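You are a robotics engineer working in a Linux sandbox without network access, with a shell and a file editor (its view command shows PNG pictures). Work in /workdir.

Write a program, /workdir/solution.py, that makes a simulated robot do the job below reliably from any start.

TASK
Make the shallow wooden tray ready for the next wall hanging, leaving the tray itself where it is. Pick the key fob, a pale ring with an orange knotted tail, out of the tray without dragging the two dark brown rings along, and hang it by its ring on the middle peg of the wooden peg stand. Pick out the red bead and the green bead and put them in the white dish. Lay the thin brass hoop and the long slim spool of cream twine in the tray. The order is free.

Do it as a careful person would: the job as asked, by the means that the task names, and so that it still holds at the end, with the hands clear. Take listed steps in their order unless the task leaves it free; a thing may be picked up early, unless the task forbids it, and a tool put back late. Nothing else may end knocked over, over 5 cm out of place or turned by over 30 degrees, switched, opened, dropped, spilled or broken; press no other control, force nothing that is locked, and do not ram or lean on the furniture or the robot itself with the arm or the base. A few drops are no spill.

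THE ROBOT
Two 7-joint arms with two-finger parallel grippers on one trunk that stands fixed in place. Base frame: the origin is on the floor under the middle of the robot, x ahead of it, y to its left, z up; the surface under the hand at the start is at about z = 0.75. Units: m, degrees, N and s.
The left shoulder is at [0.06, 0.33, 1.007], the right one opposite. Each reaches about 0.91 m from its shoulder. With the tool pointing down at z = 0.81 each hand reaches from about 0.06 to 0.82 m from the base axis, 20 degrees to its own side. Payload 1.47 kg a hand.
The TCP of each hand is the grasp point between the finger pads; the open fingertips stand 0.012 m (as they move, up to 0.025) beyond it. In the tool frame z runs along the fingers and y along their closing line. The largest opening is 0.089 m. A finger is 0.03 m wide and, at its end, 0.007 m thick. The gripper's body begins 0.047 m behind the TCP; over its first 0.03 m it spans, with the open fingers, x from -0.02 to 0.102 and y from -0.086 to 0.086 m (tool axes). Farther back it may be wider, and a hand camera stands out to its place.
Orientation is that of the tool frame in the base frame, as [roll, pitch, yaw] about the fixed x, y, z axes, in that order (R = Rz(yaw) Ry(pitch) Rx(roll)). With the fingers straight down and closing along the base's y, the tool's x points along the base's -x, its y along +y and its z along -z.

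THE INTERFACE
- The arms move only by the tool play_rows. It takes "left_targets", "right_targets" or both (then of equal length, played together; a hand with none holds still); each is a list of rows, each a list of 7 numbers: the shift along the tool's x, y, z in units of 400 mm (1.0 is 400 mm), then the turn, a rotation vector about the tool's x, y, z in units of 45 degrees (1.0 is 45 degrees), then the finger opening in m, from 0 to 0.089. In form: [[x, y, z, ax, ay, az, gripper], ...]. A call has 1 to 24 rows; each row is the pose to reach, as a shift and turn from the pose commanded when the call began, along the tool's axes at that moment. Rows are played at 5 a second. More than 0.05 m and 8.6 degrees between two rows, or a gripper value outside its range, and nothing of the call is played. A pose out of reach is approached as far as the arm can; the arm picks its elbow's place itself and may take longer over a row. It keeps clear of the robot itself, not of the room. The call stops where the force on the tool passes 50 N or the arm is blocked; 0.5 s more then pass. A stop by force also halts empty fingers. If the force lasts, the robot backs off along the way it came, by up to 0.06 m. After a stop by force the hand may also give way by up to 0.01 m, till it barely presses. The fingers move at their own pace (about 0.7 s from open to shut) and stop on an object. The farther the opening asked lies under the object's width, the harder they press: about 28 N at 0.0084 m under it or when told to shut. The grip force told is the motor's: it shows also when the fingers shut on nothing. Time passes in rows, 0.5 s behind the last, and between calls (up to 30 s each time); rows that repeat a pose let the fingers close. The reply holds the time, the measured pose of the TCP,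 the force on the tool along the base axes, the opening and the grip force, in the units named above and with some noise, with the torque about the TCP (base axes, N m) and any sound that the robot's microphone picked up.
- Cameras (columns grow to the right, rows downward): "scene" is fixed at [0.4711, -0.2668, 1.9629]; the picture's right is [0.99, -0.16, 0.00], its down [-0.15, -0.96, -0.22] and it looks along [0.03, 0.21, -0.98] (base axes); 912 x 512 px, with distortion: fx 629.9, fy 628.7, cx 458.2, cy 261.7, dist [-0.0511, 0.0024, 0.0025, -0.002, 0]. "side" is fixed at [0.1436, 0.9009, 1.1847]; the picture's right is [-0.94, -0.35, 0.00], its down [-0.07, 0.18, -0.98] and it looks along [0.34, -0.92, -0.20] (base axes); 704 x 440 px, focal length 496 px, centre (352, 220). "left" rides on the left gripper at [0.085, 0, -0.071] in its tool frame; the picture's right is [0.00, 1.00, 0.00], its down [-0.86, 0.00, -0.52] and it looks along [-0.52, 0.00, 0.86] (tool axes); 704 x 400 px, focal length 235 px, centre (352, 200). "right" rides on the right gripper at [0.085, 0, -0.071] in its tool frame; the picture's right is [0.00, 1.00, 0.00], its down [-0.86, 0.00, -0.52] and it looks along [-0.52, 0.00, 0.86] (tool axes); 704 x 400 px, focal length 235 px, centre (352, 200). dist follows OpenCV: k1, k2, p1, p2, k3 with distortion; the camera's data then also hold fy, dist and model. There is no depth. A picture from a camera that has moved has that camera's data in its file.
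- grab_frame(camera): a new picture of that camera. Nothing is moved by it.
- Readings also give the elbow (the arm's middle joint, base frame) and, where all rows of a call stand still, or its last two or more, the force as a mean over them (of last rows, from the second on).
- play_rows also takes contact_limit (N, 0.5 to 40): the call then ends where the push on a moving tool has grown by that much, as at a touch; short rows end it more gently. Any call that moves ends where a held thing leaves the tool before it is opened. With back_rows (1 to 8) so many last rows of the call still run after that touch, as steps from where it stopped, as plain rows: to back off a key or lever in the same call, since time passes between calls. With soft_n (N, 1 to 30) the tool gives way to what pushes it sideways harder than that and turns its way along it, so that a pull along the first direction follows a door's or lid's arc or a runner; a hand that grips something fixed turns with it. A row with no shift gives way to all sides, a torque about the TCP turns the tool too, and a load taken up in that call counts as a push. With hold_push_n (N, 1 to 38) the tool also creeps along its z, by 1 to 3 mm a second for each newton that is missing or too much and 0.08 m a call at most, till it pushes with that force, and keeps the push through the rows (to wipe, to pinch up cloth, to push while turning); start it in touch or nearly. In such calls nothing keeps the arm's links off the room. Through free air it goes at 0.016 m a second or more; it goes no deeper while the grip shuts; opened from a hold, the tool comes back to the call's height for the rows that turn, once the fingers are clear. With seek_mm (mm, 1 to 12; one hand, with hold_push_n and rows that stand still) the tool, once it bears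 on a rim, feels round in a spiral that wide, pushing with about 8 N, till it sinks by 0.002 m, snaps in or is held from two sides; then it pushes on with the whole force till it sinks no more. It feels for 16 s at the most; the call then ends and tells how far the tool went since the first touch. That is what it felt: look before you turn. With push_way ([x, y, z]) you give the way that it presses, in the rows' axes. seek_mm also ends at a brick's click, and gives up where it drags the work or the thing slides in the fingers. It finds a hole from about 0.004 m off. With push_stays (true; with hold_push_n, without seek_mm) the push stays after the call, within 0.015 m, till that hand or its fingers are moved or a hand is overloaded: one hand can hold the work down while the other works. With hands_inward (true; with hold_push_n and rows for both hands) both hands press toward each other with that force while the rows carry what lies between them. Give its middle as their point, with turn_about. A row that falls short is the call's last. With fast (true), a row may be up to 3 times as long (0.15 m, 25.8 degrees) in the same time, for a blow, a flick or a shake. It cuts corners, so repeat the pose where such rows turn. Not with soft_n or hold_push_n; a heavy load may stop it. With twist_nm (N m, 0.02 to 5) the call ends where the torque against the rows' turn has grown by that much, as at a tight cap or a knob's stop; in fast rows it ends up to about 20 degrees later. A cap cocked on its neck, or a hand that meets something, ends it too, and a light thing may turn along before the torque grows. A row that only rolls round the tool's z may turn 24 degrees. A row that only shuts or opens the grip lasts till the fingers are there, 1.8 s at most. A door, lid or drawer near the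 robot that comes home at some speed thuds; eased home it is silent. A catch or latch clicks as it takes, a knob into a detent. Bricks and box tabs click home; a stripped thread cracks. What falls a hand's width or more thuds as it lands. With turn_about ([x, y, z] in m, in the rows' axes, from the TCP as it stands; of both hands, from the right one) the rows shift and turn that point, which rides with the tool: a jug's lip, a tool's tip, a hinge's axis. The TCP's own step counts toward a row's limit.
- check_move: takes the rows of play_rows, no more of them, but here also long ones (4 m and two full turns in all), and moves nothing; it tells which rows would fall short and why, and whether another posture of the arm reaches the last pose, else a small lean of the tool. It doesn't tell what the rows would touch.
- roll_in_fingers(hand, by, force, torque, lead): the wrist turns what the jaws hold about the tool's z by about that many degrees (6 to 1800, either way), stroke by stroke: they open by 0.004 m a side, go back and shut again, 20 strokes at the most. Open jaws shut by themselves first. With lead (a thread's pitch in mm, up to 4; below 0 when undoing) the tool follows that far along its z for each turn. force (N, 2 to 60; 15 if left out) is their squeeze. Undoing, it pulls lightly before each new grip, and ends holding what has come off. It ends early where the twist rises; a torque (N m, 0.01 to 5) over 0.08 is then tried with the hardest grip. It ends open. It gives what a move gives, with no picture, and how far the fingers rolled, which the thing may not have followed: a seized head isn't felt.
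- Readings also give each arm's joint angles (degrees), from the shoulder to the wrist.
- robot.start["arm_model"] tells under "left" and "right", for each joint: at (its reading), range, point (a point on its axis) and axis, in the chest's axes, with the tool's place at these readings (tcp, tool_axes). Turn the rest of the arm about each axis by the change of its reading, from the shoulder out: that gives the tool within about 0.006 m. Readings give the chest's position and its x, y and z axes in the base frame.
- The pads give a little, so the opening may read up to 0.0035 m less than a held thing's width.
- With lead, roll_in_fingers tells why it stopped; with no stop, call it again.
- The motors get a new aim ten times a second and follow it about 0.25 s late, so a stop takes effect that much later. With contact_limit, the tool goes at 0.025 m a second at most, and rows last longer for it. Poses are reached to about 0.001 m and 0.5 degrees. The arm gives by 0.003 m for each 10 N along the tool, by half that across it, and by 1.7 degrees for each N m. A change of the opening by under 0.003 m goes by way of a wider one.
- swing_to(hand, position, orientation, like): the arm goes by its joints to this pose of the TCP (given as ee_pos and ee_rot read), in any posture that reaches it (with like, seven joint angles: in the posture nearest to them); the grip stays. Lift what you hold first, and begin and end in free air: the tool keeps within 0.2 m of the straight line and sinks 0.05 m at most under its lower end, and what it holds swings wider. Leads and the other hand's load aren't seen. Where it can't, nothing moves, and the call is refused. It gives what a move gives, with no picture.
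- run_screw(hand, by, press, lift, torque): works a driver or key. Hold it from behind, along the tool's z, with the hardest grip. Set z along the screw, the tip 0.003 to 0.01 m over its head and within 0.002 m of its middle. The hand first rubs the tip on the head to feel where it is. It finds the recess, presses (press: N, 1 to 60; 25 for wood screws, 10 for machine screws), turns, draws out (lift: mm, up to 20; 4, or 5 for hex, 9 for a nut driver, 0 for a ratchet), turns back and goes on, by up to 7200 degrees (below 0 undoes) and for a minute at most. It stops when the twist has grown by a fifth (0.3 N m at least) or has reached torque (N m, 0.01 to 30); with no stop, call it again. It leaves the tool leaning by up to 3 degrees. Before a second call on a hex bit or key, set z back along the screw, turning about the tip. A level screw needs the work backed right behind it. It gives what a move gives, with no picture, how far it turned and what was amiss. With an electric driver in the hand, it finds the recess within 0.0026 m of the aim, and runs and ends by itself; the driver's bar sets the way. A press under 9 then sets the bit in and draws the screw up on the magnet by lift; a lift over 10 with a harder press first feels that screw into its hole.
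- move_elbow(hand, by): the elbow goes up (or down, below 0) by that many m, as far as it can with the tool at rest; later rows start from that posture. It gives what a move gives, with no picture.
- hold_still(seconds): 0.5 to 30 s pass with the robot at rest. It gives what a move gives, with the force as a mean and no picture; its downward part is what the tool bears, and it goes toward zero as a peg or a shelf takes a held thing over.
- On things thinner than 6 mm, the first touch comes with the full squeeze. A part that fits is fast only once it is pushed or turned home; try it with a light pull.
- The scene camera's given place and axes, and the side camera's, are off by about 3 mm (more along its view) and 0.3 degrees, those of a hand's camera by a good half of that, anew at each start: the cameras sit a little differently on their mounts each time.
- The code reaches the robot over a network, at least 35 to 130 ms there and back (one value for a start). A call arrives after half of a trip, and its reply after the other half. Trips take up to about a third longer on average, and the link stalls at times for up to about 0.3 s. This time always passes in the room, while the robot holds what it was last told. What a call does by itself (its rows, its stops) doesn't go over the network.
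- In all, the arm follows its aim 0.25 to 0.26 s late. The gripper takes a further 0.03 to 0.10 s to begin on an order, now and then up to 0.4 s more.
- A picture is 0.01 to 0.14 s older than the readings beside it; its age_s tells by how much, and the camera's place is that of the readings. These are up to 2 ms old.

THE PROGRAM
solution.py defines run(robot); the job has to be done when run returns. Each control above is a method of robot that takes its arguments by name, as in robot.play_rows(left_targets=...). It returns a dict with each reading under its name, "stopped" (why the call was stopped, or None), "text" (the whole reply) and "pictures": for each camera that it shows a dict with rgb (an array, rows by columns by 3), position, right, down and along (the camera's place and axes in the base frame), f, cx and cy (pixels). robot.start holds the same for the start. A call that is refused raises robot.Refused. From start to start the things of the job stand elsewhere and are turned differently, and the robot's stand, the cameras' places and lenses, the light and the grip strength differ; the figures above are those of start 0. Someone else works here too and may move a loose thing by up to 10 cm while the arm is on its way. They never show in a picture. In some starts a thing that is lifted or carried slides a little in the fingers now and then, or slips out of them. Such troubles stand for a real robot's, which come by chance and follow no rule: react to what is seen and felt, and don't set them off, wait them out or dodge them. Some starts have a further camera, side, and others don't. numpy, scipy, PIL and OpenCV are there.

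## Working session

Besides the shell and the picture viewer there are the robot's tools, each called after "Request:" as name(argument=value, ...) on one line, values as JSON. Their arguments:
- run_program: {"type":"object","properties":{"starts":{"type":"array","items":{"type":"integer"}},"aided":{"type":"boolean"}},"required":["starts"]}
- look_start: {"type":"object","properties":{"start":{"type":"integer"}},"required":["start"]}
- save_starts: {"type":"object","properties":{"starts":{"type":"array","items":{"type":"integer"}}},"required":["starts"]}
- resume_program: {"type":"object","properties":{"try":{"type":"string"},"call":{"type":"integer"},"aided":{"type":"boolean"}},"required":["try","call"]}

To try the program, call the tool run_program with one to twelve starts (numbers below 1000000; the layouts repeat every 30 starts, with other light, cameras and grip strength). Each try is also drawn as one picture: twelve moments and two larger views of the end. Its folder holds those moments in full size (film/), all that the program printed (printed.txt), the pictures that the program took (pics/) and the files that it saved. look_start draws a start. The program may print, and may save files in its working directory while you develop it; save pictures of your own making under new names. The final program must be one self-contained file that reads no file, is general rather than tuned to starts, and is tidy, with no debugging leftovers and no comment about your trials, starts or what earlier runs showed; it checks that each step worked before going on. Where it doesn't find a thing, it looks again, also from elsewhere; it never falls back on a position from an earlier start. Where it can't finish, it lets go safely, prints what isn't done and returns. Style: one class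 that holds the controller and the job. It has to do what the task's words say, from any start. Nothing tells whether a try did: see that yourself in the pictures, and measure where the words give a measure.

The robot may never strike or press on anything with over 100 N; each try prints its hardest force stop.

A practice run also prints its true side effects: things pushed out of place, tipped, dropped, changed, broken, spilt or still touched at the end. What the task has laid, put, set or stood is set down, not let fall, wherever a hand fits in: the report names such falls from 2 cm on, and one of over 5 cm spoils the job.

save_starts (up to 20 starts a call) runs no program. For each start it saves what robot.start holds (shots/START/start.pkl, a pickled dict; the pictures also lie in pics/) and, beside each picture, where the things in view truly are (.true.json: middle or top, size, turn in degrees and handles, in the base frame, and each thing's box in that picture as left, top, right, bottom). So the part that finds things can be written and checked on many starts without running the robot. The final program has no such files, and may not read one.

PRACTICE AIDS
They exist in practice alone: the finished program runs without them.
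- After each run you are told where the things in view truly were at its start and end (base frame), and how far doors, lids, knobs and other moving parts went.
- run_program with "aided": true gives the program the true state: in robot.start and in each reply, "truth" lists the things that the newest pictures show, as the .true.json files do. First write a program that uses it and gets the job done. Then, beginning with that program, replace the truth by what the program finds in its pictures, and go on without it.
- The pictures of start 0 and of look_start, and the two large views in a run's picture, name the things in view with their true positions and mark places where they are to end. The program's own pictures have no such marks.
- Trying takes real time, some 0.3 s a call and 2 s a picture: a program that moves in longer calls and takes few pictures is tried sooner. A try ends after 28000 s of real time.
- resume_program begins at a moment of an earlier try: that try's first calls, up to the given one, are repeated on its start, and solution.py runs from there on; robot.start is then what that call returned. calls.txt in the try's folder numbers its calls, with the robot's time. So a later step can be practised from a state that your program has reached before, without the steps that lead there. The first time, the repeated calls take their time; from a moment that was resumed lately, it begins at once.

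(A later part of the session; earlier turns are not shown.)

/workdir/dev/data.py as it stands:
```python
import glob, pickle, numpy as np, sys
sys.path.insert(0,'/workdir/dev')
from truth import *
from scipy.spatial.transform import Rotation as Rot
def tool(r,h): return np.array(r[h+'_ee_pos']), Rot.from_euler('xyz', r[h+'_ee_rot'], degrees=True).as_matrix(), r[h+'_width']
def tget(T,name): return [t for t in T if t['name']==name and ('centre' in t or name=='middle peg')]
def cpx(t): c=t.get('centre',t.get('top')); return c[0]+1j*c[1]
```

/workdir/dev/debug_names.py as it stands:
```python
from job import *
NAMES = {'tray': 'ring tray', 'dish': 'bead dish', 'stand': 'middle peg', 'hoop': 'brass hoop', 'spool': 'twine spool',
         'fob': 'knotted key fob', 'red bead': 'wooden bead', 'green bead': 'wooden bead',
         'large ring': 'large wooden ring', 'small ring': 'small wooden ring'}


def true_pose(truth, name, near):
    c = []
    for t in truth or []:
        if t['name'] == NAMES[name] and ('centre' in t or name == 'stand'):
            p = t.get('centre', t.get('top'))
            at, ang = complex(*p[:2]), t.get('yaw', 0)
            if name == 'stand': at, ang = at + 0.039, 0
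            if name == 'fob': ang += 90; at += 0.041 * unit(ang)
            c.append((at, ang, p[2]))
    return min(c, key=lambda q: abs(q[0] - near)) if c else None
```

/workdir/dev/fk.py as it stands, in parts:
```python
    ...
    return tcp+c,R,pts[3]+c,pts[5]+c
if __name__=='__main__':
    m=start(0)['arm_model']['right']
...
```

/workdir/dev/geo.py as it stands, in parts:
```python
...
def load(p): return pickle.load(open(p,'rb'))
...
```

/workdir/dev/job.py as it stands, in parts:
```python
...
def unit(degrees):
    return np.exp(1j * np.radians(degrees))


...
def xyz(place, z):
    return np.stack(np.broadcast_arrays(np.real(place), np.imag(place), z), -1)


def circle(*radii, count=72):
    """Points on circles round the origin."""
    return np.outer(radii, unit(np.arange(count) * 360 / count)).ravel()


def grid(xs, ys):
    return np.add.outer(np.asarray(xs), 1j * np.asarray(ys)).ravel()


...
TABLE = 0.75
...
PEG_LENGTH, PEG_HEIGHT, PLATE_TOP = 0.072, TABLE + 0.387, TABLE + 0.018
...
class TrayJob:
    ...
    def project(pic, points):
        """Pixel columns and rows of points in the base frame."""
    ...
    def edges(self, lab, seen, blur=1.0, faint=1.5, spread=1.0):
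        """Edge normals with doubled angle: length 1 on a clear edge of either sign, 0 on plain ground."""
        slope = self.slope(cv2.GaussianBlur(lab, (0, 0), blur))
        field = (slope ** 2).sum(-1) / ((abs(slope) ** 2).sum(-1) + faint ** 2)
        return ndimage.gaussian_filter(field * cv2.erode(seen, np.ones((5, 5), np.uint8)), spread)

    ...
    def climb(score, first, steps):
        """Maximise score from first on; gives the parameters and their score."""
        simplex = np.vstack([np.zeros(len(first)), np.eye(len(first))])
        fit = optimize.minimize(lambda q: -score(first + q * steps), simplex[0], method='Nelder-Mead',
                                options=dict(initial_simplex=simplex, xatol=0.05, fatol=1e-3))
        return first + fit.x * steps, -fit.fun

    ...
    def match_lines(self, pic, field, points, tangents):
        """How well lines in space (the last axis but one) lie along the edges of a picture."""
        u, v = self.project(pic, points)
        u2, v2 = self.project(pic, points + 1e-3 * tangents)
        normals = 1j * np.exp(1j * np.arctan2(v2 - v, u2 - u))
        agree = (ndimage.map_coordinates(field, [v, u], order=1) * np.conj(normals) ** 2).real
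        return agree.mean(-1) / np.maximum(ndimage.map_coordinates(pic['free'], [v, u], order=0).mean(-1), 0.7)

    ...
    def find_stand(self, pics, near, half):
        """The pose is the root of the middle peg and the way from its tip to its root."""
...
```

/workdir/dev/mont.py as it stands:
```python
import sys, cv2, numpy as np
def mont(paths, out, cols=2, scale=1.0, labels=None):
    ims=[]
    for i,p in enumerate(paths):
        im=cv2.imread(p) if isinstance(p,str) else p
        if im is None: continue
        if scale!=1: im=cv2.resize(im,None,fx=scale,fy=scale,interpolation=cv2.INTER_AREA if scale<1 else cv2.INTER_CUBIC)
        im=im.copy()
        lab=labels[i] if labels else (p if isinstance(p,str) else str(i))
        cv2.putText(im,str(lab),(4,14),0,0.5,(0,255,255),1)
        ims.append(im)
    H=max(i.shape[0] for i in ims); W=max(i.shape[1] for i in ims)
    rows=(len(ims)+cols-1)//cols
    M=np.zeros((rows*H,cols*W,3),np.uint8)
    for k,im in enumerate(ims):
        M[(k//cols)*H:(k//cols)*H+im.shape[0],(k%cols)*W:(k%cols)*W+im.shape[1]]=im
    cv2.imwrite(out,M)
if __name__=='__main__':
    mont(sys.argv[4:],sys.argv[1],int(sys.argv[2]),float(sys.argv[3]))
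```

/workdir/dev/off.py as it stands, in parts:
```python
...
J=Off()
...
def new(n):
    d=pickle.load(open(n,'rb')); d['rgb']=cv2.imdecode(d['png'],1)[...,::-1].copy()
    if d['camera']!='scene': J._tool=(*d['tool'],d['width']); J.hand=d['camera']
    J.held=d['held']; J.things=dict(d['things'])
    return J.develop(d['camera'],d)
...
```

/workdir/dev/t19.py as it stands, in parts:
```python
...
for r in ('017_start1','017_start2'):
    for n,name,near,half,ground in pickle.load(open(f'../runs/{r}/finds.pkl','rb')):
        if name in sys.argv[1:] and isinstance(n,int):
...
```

```bash
cd /workdir; cat dev/pm.py dev/off.py; cat dev/t15.py; cd dev; python3 pm.py 019_start12 2 1.0 13 14 15 16; python3 - <<'E'
import pickle
v=pickle.load(open('/workdir/runs/019_start12/v014.pkl','rb'))
for t in v['truth']: print(t)
print(v['things'])
E
```

```text
import sys, pickle, cv2, glob
from mont import mont
run=glob.glob(f'/workdir/runs/{sys.argv[1]}')[0]
ns=[int(a) for a in sys.argv[4:]]
mont([cv2.imdecode(pickle.load(open(f'{run}/v{n:03d}.pkl','rb'))['png'],1) for n in ns],'/workdir/dev/m1.png',int(sys.argv[2]),float(sys.argv[3]),ns)
import sys, pickle, glob, time
sys.path.insert(0,'/workdir/dev')
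from data import *
import importlib, job
from job import *
class Off(TrayJob):
    def __init__(self): self.things={}; self.held=None; self.hand='right'; self.on_peg=False; self.shoulder={'left':0.06+0.33j,'right':0.06-0.33j}
    def pose(self,hand): return self._tool[0],self._tool[1]
    def width(self,hand): return self._tool[2]
    def put_back(self): pass
J=Off()
def old(n,w=0.089,held=None):
    d=pickle.load(open(n,'rb')); p=d['pic']
    y=p['right']; z=0.518*-p['down']+0.855*p['along']; z=np.cross(np.cross(y,z),y); z/=np.linalg.norm(z); x=np.cross(y,z); R=np.c_[x,y,z]
    J._tool=(p['position']-R@[0.0853,0,-0.0704],R,w); J.held=held; return J.develop('left',p)
def new(n):
    d=pickle.load(open(n,'rb')); d['rgb']=cv2.imdecode(d['png'],1)[...,::-1].copy()
    if d['camera']!='scene': J._tool=(*d['tool'],d['width']); J.hand=d['camera']
    J.held=d['held']; J.things=dict(d['things'])
    return J.develop(d['camera'],d)
def show(f,t): return ' '.join(f"({(g['at']-t).real*1000:.1f},{(g['at']-t).imag*1000:.1f}) {g['angle']:.1f} s={g['score']:.2f}" for g in f[:2])
from off import *
from debug_names import true_pose
S=[('017_start1',n) for n in (13,14,15,16,17,18,19,55)]+[('017_start2',n) for n in (13,14,15,60)]
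for r,n in S:
    pic=new(f'../runs/{r}/v{n:03d}.pkl'); at=true_pose(pic['truth'],'stand',0.7)[0]
    f=J.find_stand([pic],at+0.004-0.005j,0.02)
    tip=(f[0]['at']-PEG_LENGTH*unit(f[0]['angle'])-(at-PEG_LENGTH))*1000
    print(r,n,show(f,at),f'tip {tip:.1f}')
for s in range(0,12):
    st=start(s); T=truth(s); pics=[]
    for h in HANDS:
        J._tool=tool(st,h); J.held=None; pics.append(J.develop(h,st['pictures'][h]))
    at=cpx(tget(T,'middle peg')[0])+0.039
    print(s,show(J.find_stand(pics,0.7+0j,0.36),at))
{'name': 'knotted key fob', 'centre': [0.583, -0.179, 1.097], 'size': [0.063, 0.142, 0.014], 'yaw': -91.0, 'tilt': 86, 'foot_top_z': [1.025, 1.168]}
{'name': 'middle peg', 'top': [0.675, -0.18, 1.138], 'size': [0.01, 0.066], 'yaw': -90.0}
{'name': 'wooden bead', 'centre': [0.543, -0.07, 0.766], 'size': [0.024, 0.024, 0.022], 'yaw': -66.0, 'tilt': 0, 'foot_top_z': [0.755, 0.776]}
{'name': 'bead dish', 'centre': [0.51, -0.08, 0.767], 'size': [0.168, 0.164, 0.033], 'yaw': 90.0, 'tilt': 0, 'foot_top_z': [0.75, 0.783]}
{'name': 'wooden bead', 'centre': [0.494, -0.114, 0.766], 'size': [0.024, 0.024, 0.022], 'yaw': -28.0, 'tilt': 0, 'foot_top_z': [0.755, 0.776]}
{'name': 'brass hoop', 'centre': [0.405, -0.384, 0.752], 'size': [0.124, 0.124, 0.006], 'yaw': -55.0, 'tilt': 0, 'foot_top_z': [0.749, 0.755]}
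{'name': 'ring tray', 'top': [0.269, 0.064, 0.755], 'size': [0.23, 0.15], 'yaw': -94.0}
{'name': 'twine spool', 'centre': [0.664, 0.27, 0.77], 'size': [0.038, 0.038, 0.151], 'yaw': -124.0, 'tilt': 90, 'foot_top_z': [0.751, 0.79]}
{'name': 'ring tray', 'centre': [0.269, 0.064, 0.763], 'size': [0.25, 0.17, 0.026], 'yaw': -94.0, 'tilt': 0, 'foot_top_z': [0.75, 0.776]}
{'name': 'small wooden ring', 'centre': [0.234, 0.146, 0.761], 'size': [0.063, 0.063, 0.014], 'yaw': -94.0, 'tilt': 0, 'foot_top_z': [0.754, 0.768]}
{'name': 'large wooden ring', 'centre': [0.309, 0.137, 0.761], 'size': [0.073, 0.073, 0.014], 'yaw': -94.0, 'tilt': 0, 'foot_top_z': [0.754, 0.768]}
{'name': 'peg stand', 'centre': [0.7, -0.18, 0.952], 'size': [0.32, 0.16, 0.405], 'yaw': -90.0, 'tilt': 0, 'foot_top_z': [0.75, 1.155]}
{'name': 'wooden bead', 'centre': [0.534, -0.112, 0.766], 'size': [0.024, 0.024, 0.022], 'yaw': 90.0, 'tilt': 0, 'foot_top_z': [0.755, 0.776]}
{'name': 'wooden bead', 'centre': [0.51, -0.08, 0.766], 'size': [0.024, 0.024, 0.022], 'yaw': 90.0, 'tilt': 0, 'foot_top_z': [0.755, 0.776]}
{'name': 'half-knotted macrame', 'centre': [0.382, 0.533, 0.762], 'size': [0.188, 0.102, 0.025], 'yaw': 90.0, 'tilt': 0, 'foot_top_z': [0.749, 0.774]}
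{'name': 'working cord', 'centre': [0.353, 0.388, 0.752], 'corners': [[0.337, 0.284, 0.752], [0.337, 0.284, 0.752], [0.359, 0.492, 0.752], [0.359, 0.492, 0.752]], 'top_z': 0.752}
{'stand': {'at': (0.7175835353887668-0.17958956872401824j), 'angle': np.float64(-0.4483352173263274), 'score': np.float64(0.5610137339642648)}, 'dish': {'at': np.complex128(0.511667365151351-0.07953516812100712j), 'angle': np.float64(-0.9868214257316258), 'evidence': np.float64(0.6002341859694426), 'score': np.float64(0.7717296676749975)}, 'tray': {'at': np.complex128(0.2692907369516604+0.0705516223505084j), 'angle': np.float64(86.12865107283795), 'evidence': np.float64(0.45518206417684826), 'score': np.float64(0.6502600916812118)}, 'small ring': {'at': np.complex128(0.2332799994308612+0.14445337033460745j), 'angle': np.float64(-0.4086271234539367), 'evidence': np.float64(0.8235035679023435), 'score': np.float64(0.8235035679023435)}, 'large ring': {'at': np.complex128(0.30527063432505586+0.1358497653888668j), 'angle': np.float64(0.18047051041946705), 'evidence': np.float64(0.5432773916456627), 'score': np.float64(0.6773328519218651)}, 'red bead': {'at': (0.5454999389648437-0.06729999542236328j), 'angle': np.float64(4.436764786796617), 'evidence': np.float64(0.8988494012090895), 'score': np.float64(0.8988494012090895)}, 'green bead': {'at': (0.4971000061035156-0.11190000152587891j), 'angle': np.float64(2.381804439779242), 'evidence': np.float64(0.8854074175986979), 'score': np.float64(0.8854074175986979)}}
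```

View /workdir/dev/m1.png

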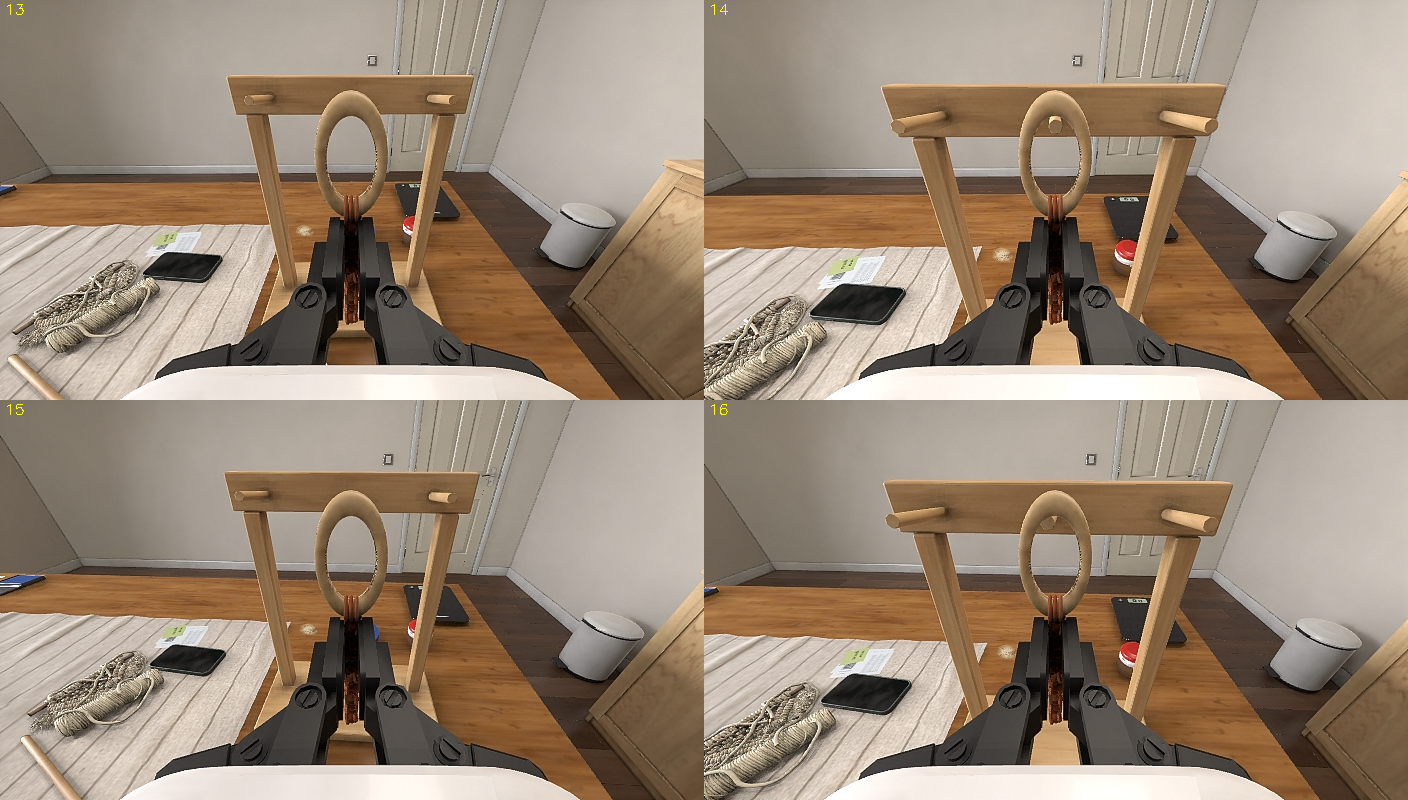

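```bash
cd /workdir/dev; cat > t20.py <<'E'
from off import *
from debug_names import true_pose
from mont import mont
import inspect
def lines():
    low, high, root = TABLE + 0.3605, TABLE + 0.4045, PEG_HEIGHT - 0.008
    lines = [((0, -0.15, z), (0, 0.15, z), 16) for z in (low, high)]
    lines += [((x, -0.16, PLATE_TOP), (x, 0.16, PLATE_TOP), 8) for x in (-0.094, 0.066)]
    for s in (-1, 1):
        lines += [((0, s * 0.15, low), (0, s * 0.15, high), 10),
                  ((-0.094, s * 0.16, PLATE_TOP), (0.066, s * 0.16, PLATE_TOP), 6),
                  ((-0.004, s * 0.135, PLATE_TOP), (-0.004, s * 0.135, low), 12),
                  ((0.016, s * 0.115, PLATE_TOP), (0.016, s * 0.115, low), 12)]
        lines += [((0, s * 0.1, root + edge), (-PEG_LENGTH, s * 0.1, PEG_HEIGHT + edge), 4) for edge in (-0.005, 0.005)]
    tip = [(-PEG_LENGTH, rim.real, PEG_HEIGHT + rim.imag) for rim in circle(0.005, count=16)]
    lines += [(a, b, 1) for a, b in zip(tip, tip[1:] + tip)]
    return lines
ims=[]
for n in (14,16):
    pic=new(f'../runs/019_start12/v{n:03d}.pkl'); at=true_pose(pic['truth'],'stand',0.7)[0]
    f=J.find_stand([pic],at+0.004,0.02)
    print([ (np.round((g['at']-at)*1000,1),round(g['angle'],1),round(g['score'],3)) for g in f])
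    S=3
    im=cv2.resize(pic['rgb'][...,::-1],None,fx=S,fy=S,interpolation=cv2.INTER_CUBIC)
    for (p,a,col) in ((at,0,(0,255,0)),(f[0]['at'],f[0]['angle'],(255,0,0))):
        for A,B,c in lines():
            v=np.linspace(A,B,20); P=xyz(p+(v[:,0]+1j*v[:,1])*unit(a),v[:,2])
            u,w=J.project(pic,P)
            cv2.polylines(im,[np.int32(np.c_[u+0.5,w+0.5]*S*16)],False,col,1,cv2.LINE_AA,4)
    ims.append(im[60*S:330*S,160*S:550*S])
cv2.imwrite('m1.png',np.vstack(ims))
E
python3 t20.py
```

```text
[(np.complex128(2.5-3.9j), np.float64(2.8), np.float64(0.518)), (np.complex128(2.5-3.8j), np.float64(2.7), np.float64(0.518)), (np.complex128(2.4-3.9j), np.float64(2.8), np.float64(0.517)), (np.complex128(2.5-3.8j), np.float64(2.8), np.float64(0.517)), (np.complex128(2.5-3.7j), np.float64(2.7), np.float64(0.517)), (np.complex128(2.6-3.7j), np.float64(2.7), np.float64(0.517))]
[(np.complex128(2.7-4.2j), np.float64(3.1), np.float64(0.555)), (np.complex128(2.7-4.2j), np.float64(3.0), np.float64(0.555)), (np.complex128(2.6-4.2j), np.float64(3.1), np.float64(0.555)), (np.complex128(2.4+0.6j), np.float64(-0.0), np.float64(0.528)), (np.complex128(2.4+0.5j), np.float64(0.0), np.float64(0.528)), (np.complex128(2.3+0.5j), np.float64(-0.0), np.float64(0.528))]
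```

View /workdir/dev/m1.png

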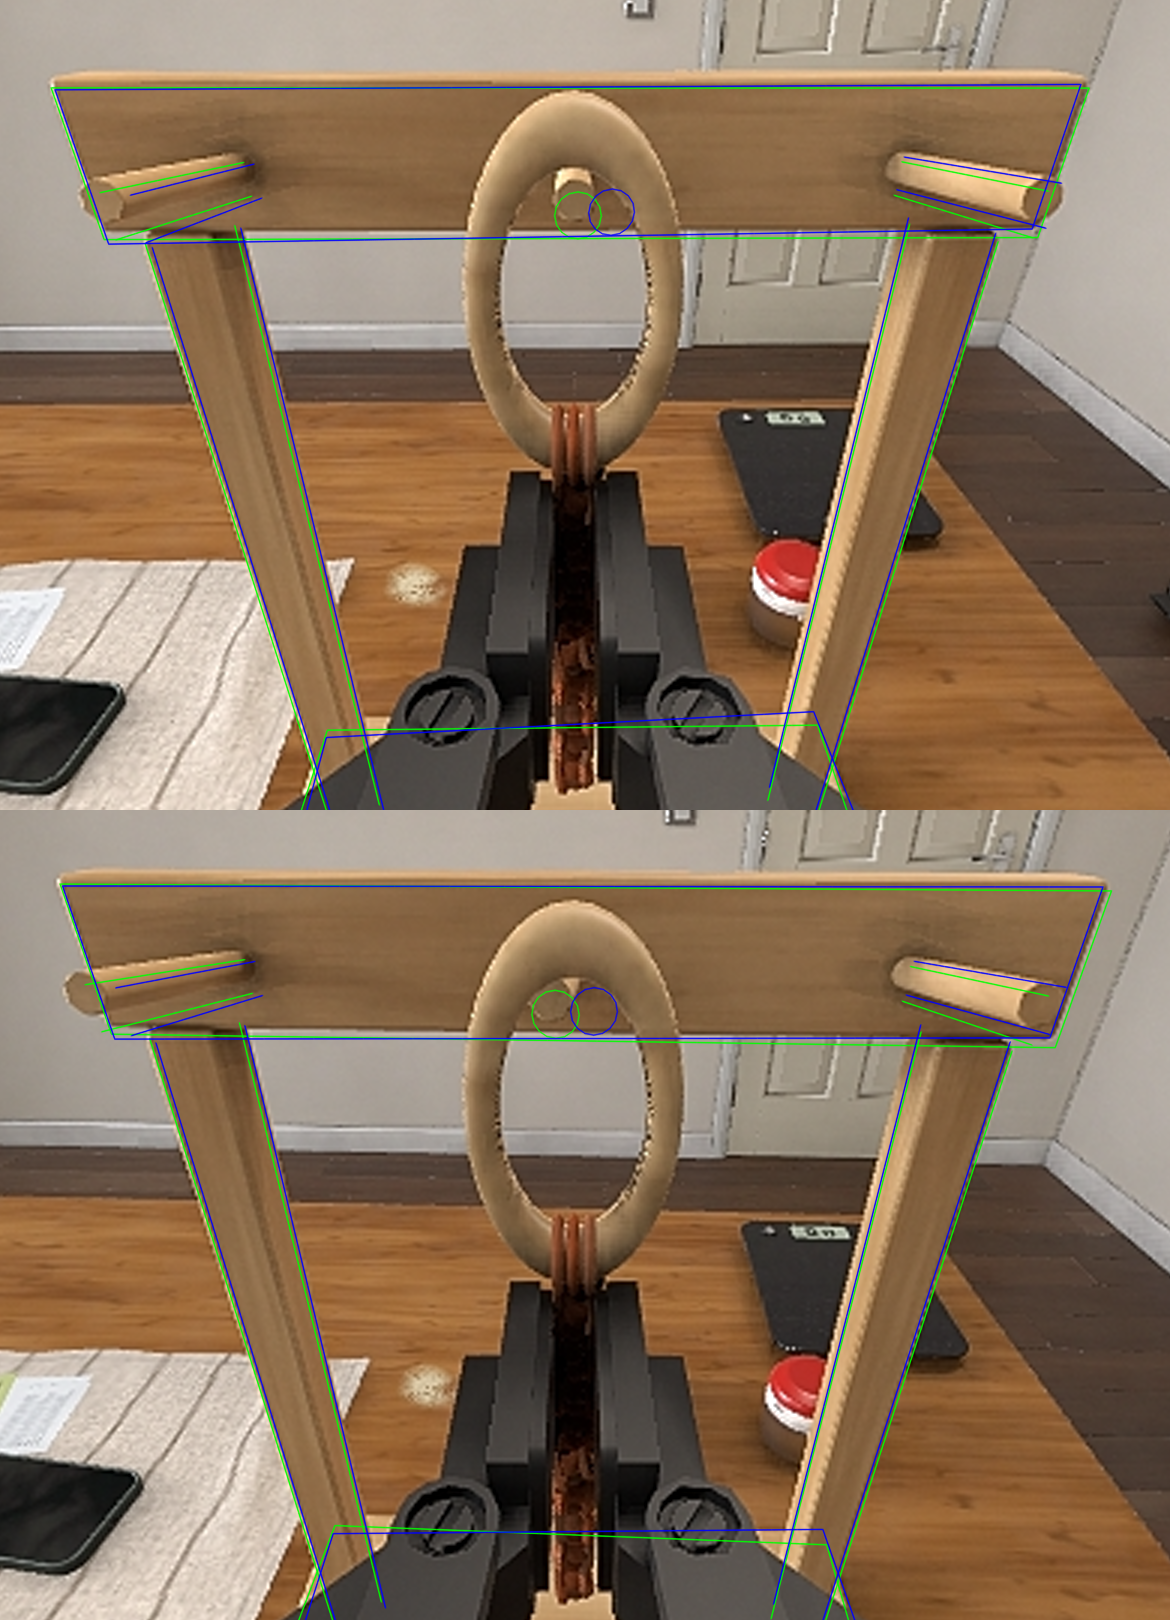

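```bash
cd /workdir/dev; cat > t21.py <<'E'
from off import *
from debug_names import true_pose
import glob
S=[]
for run in sorted(glob.glob('../runs/01[789]_*')):
    F=pickle.load(open(run+'/finds.pkl','rb'))
    ns=[(n,half) for n,name,near,half,g in F if name=='stand' and isinstance(n,int)]
    if 'start12' in run: ns=ns[:4]
    ns=ns[:5]
    for n,half in ns:
        pic=new(f'{run}/v{n:03d}.pkl'); at=true_pose(pic['truth'],'stand',0.7)[0]
        fields=[J.edges(pic['lab'], pic['free'], blur, faint, blur) for blur, faint in ((2.0, 0.7), (1.0, 1.5))]
        S.append(dict(run=run[8:],n=n,half=half,pic={k:pic[k] for k in ('position','right','down','along','f','cx','cy','free')},fields=[np.complex64(f) for f in fields],at=at,held=bool(J.held)))
pickle.dump(S,open('stand_set.pkl','wb'))
print(len(S),[(s['run'],s['n'],s['half']) for s in S])
E
python3 t21.py
```

```text
49 [('017_start1', 13, 0.13), ('017_start1', 14, 0.02), ('017_start1', 15, 0.13), ('017_start1', 16, 0.02), ('017_start1', 17, 0.13), ('017_start2', 13, 0.13), ('017_start2', 14, 0.02), ('017_start2', 15, 0.12), ('017_start2', 60, 0.12), ('018_start4', 13, 0.13), ('018_start4', 14, 0.02), ('018_start4', 15, 0.12), ('018_start4', 28, 0.12), ('018_start5', 13, 0.13), ('018_start5', 14, 0.02), ('018_start5', 15, 0.12), ('018_start5', 29, 0.12), ('018_start6', 13, 0.13), ('018_start6', 14, 0.02), ('018_start6', 15, 0.12), ('018_start6', 27, 0.12), ('018_start7', 13, 0.13), ('018_start7', 14, 0.02), ('018_start7', 15, 0.12), ('018_start7', 39, 0.12), ('019_start10', 13, 0.13), ('019_start10', 14, 0.02), ('019_start10', 15, 0.12), ('019_start10', 26, 0.12), ('019_start11', 13, 0.13), ('019_start11', 14, 0.02), ('019_start11', 15, 0.12), ('019_start11', 27, 0.12), ('019_start12', 13, 0.13), ('019_start12', 14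, 0.02), ('019_start12', 15, 0.13), ('019_start12', 16, 0.02), ('019_start7', 13, 0.13), ('019_start7', 14, 0.02), ('019_start7', 15, 0.12), ('019_start7', 27, 0.12), ('019_start8', 13, 0.13), ('019_start8', 14, 0.02), ('019_start8', 15, 0.12), ('019_start8', 29, 0.12), ('019_start9', 13, 0.13), ('019_start9', 14, 0.02), ('019_start9', 15, 0.12), ('019_start9', 28, 0.12)]
```

```bash
cd /workdir/dev; cat > t22.py <<'E'
from off import *
S=pickle.load(open('stand_set.pkl','rb'))
P0=dict(low=0.3605,high=0.4045,root=0.379,tipz=0.387,L=0.072,bar=0.15,pox=-0.004,poy=0.135,pix=0.016,piy=0.115,side=0.1,r=0.005,barx=0.0)
def model(p,tips=(0,-1,1),ntip=12):
    low,high,root,tipz=(TABLE+p[k] for k in ('low','high','root','tipz'))
    lines = [((p['barx'], -0.15, z), (p['barx'], 0.15, z), 16) for z in (low, high)]
    lines += [((x, -0.16, PLATE_TOP), (x, 0.16, PLATE_TOP), 8) for x in (-0.094, 0.066)]
    for s in (-1, 1):
        lines += [((p['barx'], s * p['bar'], low), (p['barx'], s * p['bar'], high), 10),
                  ((-0.094, s * 0.16, PLATE_TOP), (0.066, s * 0.16, PLATE_TOP), 6),
                  ((p['pox'], s * p['poy'], PLATE_TOP), (p['pox'], s * p['poy'], low), 12),
                  ((p['pix'], s * p['piy'], PLATE_TOP), (p['pix'], s * p['piy'], low), 12)]
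        lines += [((0, s * p['side'], root + e), (-p['L'], s * p['side'], tipz + e), 4) for e in (-p['r'], p['r'])]
    for t in tips:
        tip = [(-p['L'], t*p['side']+rim.real, tipz + rim.imag) for rim in circle(p['r'], count=ntip)]
        lines += [(a, b, 1) for a, b in zip(tip, tip[1:] + tip)]
    points = np.vstack([np.linspace(a, b, count + 2)[1:-1] for a, b, count in lines])
    tangents = np.vstack([np.tile(np.subtract(b, a) / math.dist(a, b), (count, 1)) for a, b, count in lines])
    return points,tangents
def score(s,k,m,q):
    body, ways = (xyz((v[:, 0] + 1j * v[:, 1]) * unit(q[2]), v[:, 2]) for v in m)
    return J.match_lines(s['pic'], s['fields'][k], np.array([q[0],q[1],q[3]]) + body, ways)
def fit(s,m,freeang=True,start=None):
    q=np.array([s['at'].real,s['at'].imag,0,0]) if start is None else start
    for k in (0,1):
        if freeang: q,v=J.climb(lambda q:score(s,k,m,q),q,np.array([0.003,0.003,2,0.002]))
        else:
            r,v=J.climb(lambda r:score(s,k,m,np.r_[r[:2],0,r[2]]),q[[0,1,3]],np.array([0.003,0.003,0.002])); q=np.r_[r[:2],0,r[2]]
    return q,v
if __name__=='__main__':
    p=dict(P0)
    for it in range(4):
        m=model(p); Q=[fit(s,m,False) for s in S]
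        E=np.array([[q[0]-s['at'].real,q[1]-s['at'].imag,q[3]] for (q,v),s in zip(Q,S)])*1000
        print(it,'mean',E.mean(0).round(1),'sd',E.std(0).round(1),'score',np.mean([v for q,v in Q]).round(3))
        for k in p:
            ds=np.arange(-0.005,0.0051,0.0005)
            sc=[np.mean([score(s,1,mm,q) for s,(q,v) in zip(S,Q)]) for mm in (model({**p,k:p[k]+d}) for d in ds)]
            if k not in('barx',): p[k]=round(p[k]+ds[np.argmax(sc)],4)
        print(p)
E
python3 t22.py
```

```text
0 mean [-0.4 -0.3  0. ] sd [1.9 1.3 1.5] score 0.592
{'low': np.float64(0.36), 'high': np.float64(0.4035), 'root': np.float64(0.3795), 'tipz': np.float64(0.387), 'L': np.float64(0.073), 'bar': np.float64(0.15), 'pox': np.float64(-0.0045), 'poy': np.float64(0.135), 'pix': np.float64(0.0195), 'piy': np.float64(0.115), 'side': np.float64(0.1005), 'r': np.float64(0.0), 'barx': 0.0}
1 mean [0. 0. 0.] sd [0. 0. 0.] score nan
{'low': np.float64(0.355), 'high': np.float64(0.3985), 'root': np.float64(0.3745), 'tipz': np.float64(0.382), 'L': np.float64(0.068), 'bar': np.float64(0.145), 'pox': np.float64(-0.0095), 'poy': np.float64(0.13), 'pix': np.float64(0.0145), 'piy': np.float64(0.11), 'side': np.float64(0.0955), 'r': np.float64(-0.0), 'barx': 0.0}
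2 mean [0. 0. 0.] sd [0. 0. 0.] score nan
{'low': np.float64(0.35), 'high': np.float64(0.3935), 'root': np.float64(0.3695), 'tipz': np.float64(0.377), 'L': np.float64(0.063), 'bar': np.float64(0.14), 'pox': np.float64(-0.0145), 'poy': np.float64(0.125), 'pix': np.float64(0.0095), 'piy': np.float64(0.105), 'side': np.float64(0.0905), 'r': np.float64(-0.0), 'barx': 0.0}
3 mean [0. 0. 0.] sd [0. 0. 0.] score nan
{'low': np.float64(0.345), 'high': np.float64(0.3885), 'root': np.float64(0.3645), 'tipz': np.float64(0.372), 'L': np.float64(0.058), 'bar': np.float64(0.135), 'pox': np.float64(-0.0195), 'poy': np.float64(0.12), 'pix': np.float64(0.0045), 'piy': np.float64(0.1), 'side': np.float64(0.0855), 'r': np.float64(-0.0), 'barx': 0.0}/workdir/dev/t22.py:18: RuntimeWarning: invalid value encountered in divide
  tangents = np.vstack([np.tile(np.subtract(b, a) / math.dist(a, b), (count, 1)) for a, b, count in lines])
```

```bash
cd /workdir/dev; cat > t23.py <<'E'
from t22 import *
def full(s,m,half,near,zs=(0,)):
    line = np.arange(-half, half + 1e-6, 0.008 if half > 0.05 else 0.003)
    places, angles = near + grid(line, line), np.arange(-30, 31, 6)
    def sc(places,angle):
        body, ways = (xyz((v[:, 0] + 1j * v[:, 1]) * unit(angle), v[:, 2]) for v in m)
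        return J.match_lines(s['pic'], s['fields'][0], xyz(places,0)[...,None,:] + body, ways)
    scores = np.array([sc(places, angle) for angle in angles])
    found=[]
    for turn, cell in zip(*np.unravel_index(np.argsort(-scores, None)[:6], scores.shape)):
        found.append(fit(s,m,True,np.array([places[cell].real, places[cell].imag, angles[turn],0])))
    return max(found,key=lambda f:f[1])
for name,p,tips in (('A',dict(P0,pix=0.019,high=0.404,low=0.36),(0,-1,1)),('B',dict(P0,pix=0.019,high=0.404,low=0.36),(-1,1))):
    m=model(p,tips); R=[]
    for s in S:
        q,v=full(s,m,0.02,s['at']+0.004-0.003j)
        tip=(complex(*q[:2])-PEG_LENGTH*unit(q[2])-(s['at']-PEG_LENGTH))*1000
        R.append((tip.real,tip.imag,q[3]*1000,q[2],v))
        if s['held'] and name=='A': print(s['run'],s['n'],s['half'],np.round(R[-1],2))
    R=np.array(R); h=np.array([s['half']==0.02 for s in S])
    print(name,'all sd',R.std(0).round(2),'near mean',R[h].mean(0).round(2),'sd',R[h].std(0).round(2),'max',abs(R[h]).max(0).round(1), 'min score',R[:,4].min())
E
python3 t23.py
```

```text
017_start1 13 0.13 [-0.23 -0.46 -0.36 -0.47  0.58]
017_start1 14 0.02 [-0.14 -1.09 -0.09 -0.16  0.61]
017_start1 15 0.13 [ 0.29  0.52  0.23 -0.88  0.55]
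017_start1 16 0.02 [ 0.35 -2.45 -0.28  0.44  0.6 ]
017_start1 17 0.13 [-0.37 -0.69 -0.06 -0.25  0.56]
017_start2 13 0.13 [-3.13  0.64  3.01 -0.4   0.61]
017_start2 14 0.02 [-3.49  0.69  2.62 -0.29  0.64]
018_start4 13 0.13 [ 1.57  1.2   0.13 -1.06  0.63]
018_start4 14 0.02 [ 1.1  -1.69 -0.21  0.38  0.64]
018_start5 13 0.13 [-0.58  2.37 -0.2  -1.67  0.55]
018_start5 14 0.02 [-2.97 -0.7  -0.59 -0.42  0.59]
018_start6 13 0.13 [-3.01  2.88 -0.58 -0.63  0.59]
018_start6 14 0.02 [-3.03  0.66 -0.24  0.18  0.63]
018_start7 13 0.13 [ 2.1   1.94 -1.76 -0.96  0.59]
018_start7 14 0.02 [ 1.28  0.25 -1.63 -0.19  0.62]
019_start10 13 0.13 [-0.61  0.68  0.52 -0.81  0.59]
019_start10 14 0.02 [-0.87 -1.35  0.32  0.13  0.61]
019_start11 13 0.13 [-0.82  1.44  0.72 -1.37  0.58]
019_start11 14 0.02 [-2.65 -2.45  0.14  0.38  0.63]
019_start12 13 0.13 [ 1.97  2.91  3.23 -1.26  0.59]
019_start12 14 0.02 [ 1.22  0.47  2.4  -0.15  0.63]
019_start12 15 0.13 [ 1.43  3.01  3.27 -1.04  0.61]
019_start12 16 0.02 [ 0.61  1.38  2.76 -0.28  0.62]
019_start7 13 0.13 [ 2.83  2.8  -1.71 -1.41  0.59]
019_start7 14 0.02 [ 1.49 -0.02 -1.9  -0.17  0.61]
019_start8 13 0.13 [-0.97  3.01 -2.31 -0.27  0.56]
019_start8 14 0.02 [-0.16  1.27 -2.55  0.18  0.61]
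019_start9 13 0.13 [-2.74 -0.51  0.78 -0.95  0.56]
019_start9 14 0.02 [-2.75 -1.94  0.26 -0.19  0.56]
A all sd [1.79 1.47 1.5  0.46 0.03] near mean [-0.72 -0.5   0.07 -0.01  0.61] sd [1.8  1.29 1.55 0.28 0.02] max [3.5 2.4 2.8 0.4 0.6] min score 0.550584692764632
B all sd [1.78 2.39 1.49 1.   0.02] near mean [-0.71 -1.    0.16  0.19  0.64] sd [1.79 1.14 1.55 0.26 0.02] max [3.6 2.7 2.8 0.8 0.7] min score 0.5844625396003312
```

```bash
cd /workdir/runs; for r in 019_start7 019_start8 019_start10 019_start11 019_start9; do echo "#### $r"; awk '/== hoop/{c++} c>=1' $r/printed.txt | grep -E "==|rings|held spool|TRUTH|^[a-z]|find tray|pic " | cut -c1-170 | head -42; done
```

```text
#### 019_start7
== hoop
  pic 16 right
  pic 17 right
  pic 18 right
    find tray in 18 half 0.12: e=(0.7,-1.8) a=81/81 s=0.67 | e=(-33.5,42.9) a=171/81 s=0.45 1.5s
    rings ['e=(-0.6,-4.0) a=0/81 s=0.65', 'e=(3.0,3.8) a=0/81 s=0.53']
   TRUTH pic 19 brass hoop [0.425, 0.04, 0.794] -> [0.412, 0.042, 0.758] yaw 3.0 tilt 0
  pic 19 right
    find tray in 19 half 0.1: e=(-1.3,-1.4) a=81/81 s=0.74 | e=(-53.2,49.4) a=168/81 s=0.43 1.2s
    rings ['e=(-2.3,-2.9) a=-1/81 s=0.64', 'e=(40.7,170.7) a=2/81 s=0.46']
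== spool
  pic 20 left
  pic 21 left
  pic 22 left
  pic 23 left
    find tray in 23 half 0.12: e=(2.8,-1.1) a=81/81 s=0.46 | e=(37.6,-49.6) a=169/81 s=0.29 1.3s
    rings ['e=(4.3,-5.3) a=1/81 s=0.53', 'e=(40.7,170.7) a=2/81 s=0.46']
    held spool 4.0 [(np.complex128(2.4-1.2j), 90)]
   TRUTH pic 24 twine spool [0.426, -0.032, 0.81] -> [0.425, -0.025, 0.781] yaw 172.0 tilt 95
  pic 24 right
    find tray in 24 half 0.1: e=(-0.5,-1.1) a=81/81 s=0.66 | e=(51.3,34.1) a=175/81 s=0.46 1.3s
    rings ['e=(0.4,-3.7) a=2/81 s=0.69', 'e=(39.7,170.7) a=2/81 s=0.46']
== spool
  pic 25 right
    find tray in 25 half 0.1: e=(-0.4,-0.9) a=81/81 s=0.67 | e=(47.0,31.9) a=172/81 s=0.46 0.9s
    rings ['e=(1.0,-3.5) a=1/81 s=0.69', 'e=(39.7,170.7) a=2/81 s=0.46']
== hoop
  pic 26 right
    find tray in 26 half 0.1: e=(-1.3,-1.6) a=81/81 s=0.69 | e=(45.1,33.1) a=172/81 s=0.49 1.2s
    rings ['e=(-1.6,-2.7) a=2/81 s=0.60', 'e=(40.1,170.6) a=1/81 s=0.48']
== fob
  pic 27 right
== green bead
  pic 28 right
== red bead
  pic 29 right
#### 019_start8
== hoop
  pic 16 right
  pic 17 right
hoop: the fingers do not hold it.
   TRUTH pic 18 brass hoop [0.324, -0.418, 0.752] -> [0.319, -0.422, 0.752] yaw -74.0 tilt 0
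  pic 18 right
  pic 19 right
  pic 20 right
    find tray in 20 half 0.12: e=(-1.3,1.3) a=90/90 s=0.68 | e=(-43.6,43.0) a=177/90 s=0.44 1.2s
    rings ['e=(-2.6,-4.8) a=-0/90 s=0.67', 'e=(-74.0,6.2) a=-2/90 s=0.56']
   TRUTH pic 21 brass hoop [0.377, 0.066, 0.795] -> [0.378, 0.068, 0.758] yaw -72.0 tilt 0
  pic 21 right
    find tray in 21 half 0.1: e=(-2.3,-1.2) a=90/90 s=0.77 | e=(-56.2,39.4) a=177/90 s=0.38 1.2s
    rings ['e=(-3.2,-4.6) a=-1/90 s=0.65', 'e=(-74.0,6.2) a=-2/90 s=0.56']
== spool
  pic 22 left
  pic 23 left
  pic 24 left
  pic 25 left
    find tray in 25 half 0.12: e=(-1.7,1.8) a=90/90 s=0.48 | e=(36.8,-43.8) a=-3/90 s=0.32 1.2s
    rings ['e=(1.2,-3.4) a=1/90 s=0.54', 'e=(-74.0,6.2) a=-2/90 s=0.56']
    held spool 1.0 [(np.complex128(2.5-0.8j), 90)]
   TRUTH pic 26 twine spool [0.394, -0.005, 0.811] -> [0.392, -0.004, 0.781] yaw 176.0 tilt 95
  pic 26 right
    find tray in 26 half 0.1: e=(-2.7,0.2) a=90/90 s=0.70 | e=(41.7,42.3) a=4/90 s=0.51 1.3s
    rings ['e=(-3.9,-4.0) a=3/90 s=0.71', 'e=(-74.0,6.2) a=-2/90 s=0.56']
== spool
  pic 27 right
    find tray in 27 half 0.1: e=(-1.7,-0.7) a=90/90 s=0.69 | e=(39.7,42.1) a=2/90 s=0.47 1.0s
    rings ['e=(-3.3,-3.9) a=-1/90 s=0.74', 'e=(-74.0,6.2) a=-2/90 s=0.56']
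== hoop
  pic 28 right
    find tray in 28 half 0.1: e=(-2.7,-1.6) a=90/90 s=0.72 | e=(39.8,39.3) a=2/90 s=0.46 1.3s
    rings ['e=(-3.3,-4.3) a=-1/90 s=0.62', 'e=(-74.0,6.2) a=-2/90 s=0.56']
== fob
  pic 29 right
== green bead
  pic 30 right
== red bead
  pic 31 right
#### 019_start10
== hoop
  pic 16 right
  pic 17 right
hoop: the fingers do not hold it.
   TRUTH pic 18 brass hoop [0.374, -0.16, 0.752] -> [0.419, 0.124, 0.758] yaw -11.0 tilt 0
  pic 18 right
    find tray in 18 half 0.1: e=(1.3,-1.6) a=84/84 s=0.77 | e=(-44.2,44.0) a=171/84 s=0.43 1.4s
    rings ['e=(-0.7,-4.5) a=1/84 s=0.59', 'e=(34.3,173.0) a=4/84 s=0.47']
== spool
  pic 19 left
  pic 20 left
  pic 21 left
  pic 22 left
    find tray in 22 half 0.12: e=(2.3,-2.1) a=84/84 s=0.50 | e=(35.3,-50.9) a=172/84 s=0.35 1.3s
    rings ['e=(-0.7,-4.5) a=1/84 s=0.59', 'e=(-74.6,11.0) a=0/84 s=0.49']
    held spool 0.5 [(np.complex128(-2.4+0.1j), 91)]
   TRUTH pic 23 twine spool [0.435, 0.062, 0.813] -> [0.432, 0.06, 0.781] yaw 171.0 tilt 95
  pic 23 right
    find tray in 23 half 0.1: e=(1.7,-0.0) a=84/84 s=0.69 | e=(44.9,30.9) a=173/84 s=0.46 1.3s
    rings ['e=(2.2,-4.8) a=3/84 s=0.72', 'e=(-74.6,11.0) a=0/84 s=0.49']
== spool
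  pic 24 right
    find tray in 24 half 0.1: e=(1.8,-0.6) a=84/84 s=0.69 | e=(45.3,31.0) a=173/84 s=0.46 1.4s
    rings ['e=(2.6,-4.9) a=1/84 s=0.71', 'e=(-74.6,11.0) a=0/84 s=0.49']
== hoop
  pic 25 right
    find tray in 25 half 0.1: e=(1.4,-1.8) a=84/84 s=0.70 | e=(43.5,28.7) a=172/84 s=0.50 1.4s
    rings ['e=(0.7,-4.6) a=2/84 s=0.60', 'e=(34.4,173.2) a=1/84 s=0.51']
== fob
  pic 26 right
== green bead
  pic 27 right
== red bead
  pic 28 right
#### 019_start11
== hoop
  pic 16 right
  pic 17 right
  pic 18 right
    find tray in 18 half 0.12: e=(2.0,-1.7) a=90/90 s=0.69 | e=(-32.1,39.4) a=-0/90 s=0.47 1.3s
    rings ['e=(-0.7,-5.7) a=0/90 s=0.75', 'e=(2.7,1.1) a=0/90 s=0.47']
   TRUTH pic 19 brass hoop [0.382, 0.016, 0.79] -> [0.371, 0.014, 0.758] yaw 150.0 tilt 0
  pic 19 right
    find tray in 19 half 0.1: e=(1.0,-0.7) a=90/90 s=0.78 | e=(-56.2,41.1) a=177/90 s=0.38 1.2s
    rings ['e=(-1.5,-4.3) a=0/90 s=0.76', 'e=(19.0,176.4) a=2/90 s=0.51']
== spool
  pic 20 left
  pic 21 left
  pic 22 left
  pic 23 left
    find tray in 23 half 0.12: e=(1.9,1.2) a=90/90 s=0.46 | e=(-37.9,-39.7) a=1/90 s=0.39 1.3s
    rings ['e=(-2.1,-3.7) a=3/90 s=0.64', 'e=(19.0,176.4) a=2/90 s=0.51']
    held spool 2.0 [(np.complex128(1.7+0.3j), 89)]
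   TRUTH pic 24 twine spool [0.399, -0.059, 0.812] -> [0.393, -0.057, 0.781] yaw -180.0 tilt 95
  pic 24 right
    find tray in 24 half 0.1: e=(1.7,-0.6) a=89/90 s=0.74 | e=(43.9,41.5) a=3/90 s=0.53 1.4s
    rings ['e=(1.8,-5.4) a=3/90 s=0.77', 'e=(18.0,178.4) a=2/90 s=0.51']
== spool
  pic 25 right
    find tray in 25 half 0.1: e=(0.8,-1.5) a=90/90 s=0.75 | e=(44.4,42.6) a=3/90 s=0.53 1.3s
    rings ['e=(0.1,-5.5) a=1/90 s=0.80', 'e=(18.0,178.4) a=2/90 s=0.51']
== hoop
  pic 26 right
    find tray in 26 half 0.1: e=(-0.2,-0.5) a=90/90 s=0.73 | e=(40.7,39.5) a=1/90 s=0.52 1.3s
    rings ['e=(-0.8,-5.2) a=-1/90 s=0.64', 'e=(17.9,177.7) a=1/90 s=0.50']
== fob
  pic 27 right
== green bead
  pic 28 right
== red bead
  pic 29 right
#### 019_start9
== hoop
  pic 16 right
  pic 17 right
  pic 18 right
    find tray in 18 half 0.12: e=(0.2,-3.0) a=92/91 s=0.70 | e=(-41.1,37.4) a=1/91 s=0.47 1.2s
    rings ['e=(-1.4,-8.1) a=-0/91 s=0.69', 'e=(0.1,-7.9) a=2/91 s=0.66']
   TRUTH pic 19 brass hoop [0.418, 0.054, 0.794] -> [0.42, 0.055, 0.758] yaw 180.0 tilt 0
  pic 19 right
    find tray in 19 half 0.1: e=(0.6,-2.4) a=91/91 s=0.77 | e=(39.7,36.2) a=1/91 s=0.48 1.3s
    rings ['e=(-1.0,-8.0) a=0/91 s=0.66', 'e=(0.1,-7.9) a=2/91 s=0.66']
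== spool
  pic 20 left
  pic 21 left
  pic 22 left
  pic 23 left
    find tray in 23 half 0.12: e=(7.3,8.5) a=90/91 s=0.40 | e=(42.0,-21.0) a=6/91 s=0.35 1.0s
  pic 24 left
    find tray in 24 half 0.12: e=(0.7,6.2) a=92/91 s=0.52 | e=(-30.7,-36.8) a=8/91 s=0.36 1.2s
    rings ['e=(0.1,-6.1) a=1/91 s=0.61', 'e=(0.1,-7.9) a=2/91 s=0.66']
    held spool 4.0 [(np.complex128(4.6-1.1j), 90)]
   TRUTH pic 25 twine spool [0.432, 0.034, 0.848] -> [0.439, 0.04, 0.778] yaw 128.0 tilt 92
  pic 25 right
    find tray in 25 half 0.1: e=(0.8,-1.7) a=91/91 s=0.69 | e=(33.7,37.2) a=-0/91 s=0.47 1.4s
    rings ['e=(-1.1,-8.1) a=-1/91 s=0.72', 'e=(-2.4,-1.4) a=3/91 s=0.82']
== spool
  pic 26 right
    find tray in 26 half 0.1: e=(0.5,-1.7) a=92/91 s=0.70 | e=(33.8,37.3) a=0/91 s=0.47 1.2s
    rings ['e=(-1.3,-8.0) a=0/91 s=0.68', 'e=(-2.4,-1.8) a=-1/91 s=0.86']
== hoop
  pic 27 right
    find tray in 27 half 0.1: e=(0.5,-1.7) a=92/91 s=0.71 | e=(32.2,38.3) a=1/91 s=0.50 1.2s
    rings ['e=(-1.8,-6.7) a=0/91 s=0.64', 'e=(-1.6,-0.7) a=0/91 s=0.78']
== fob
  pic 28 right
== green bead
  pic 29 right
== red bead
  pic 30 right
```

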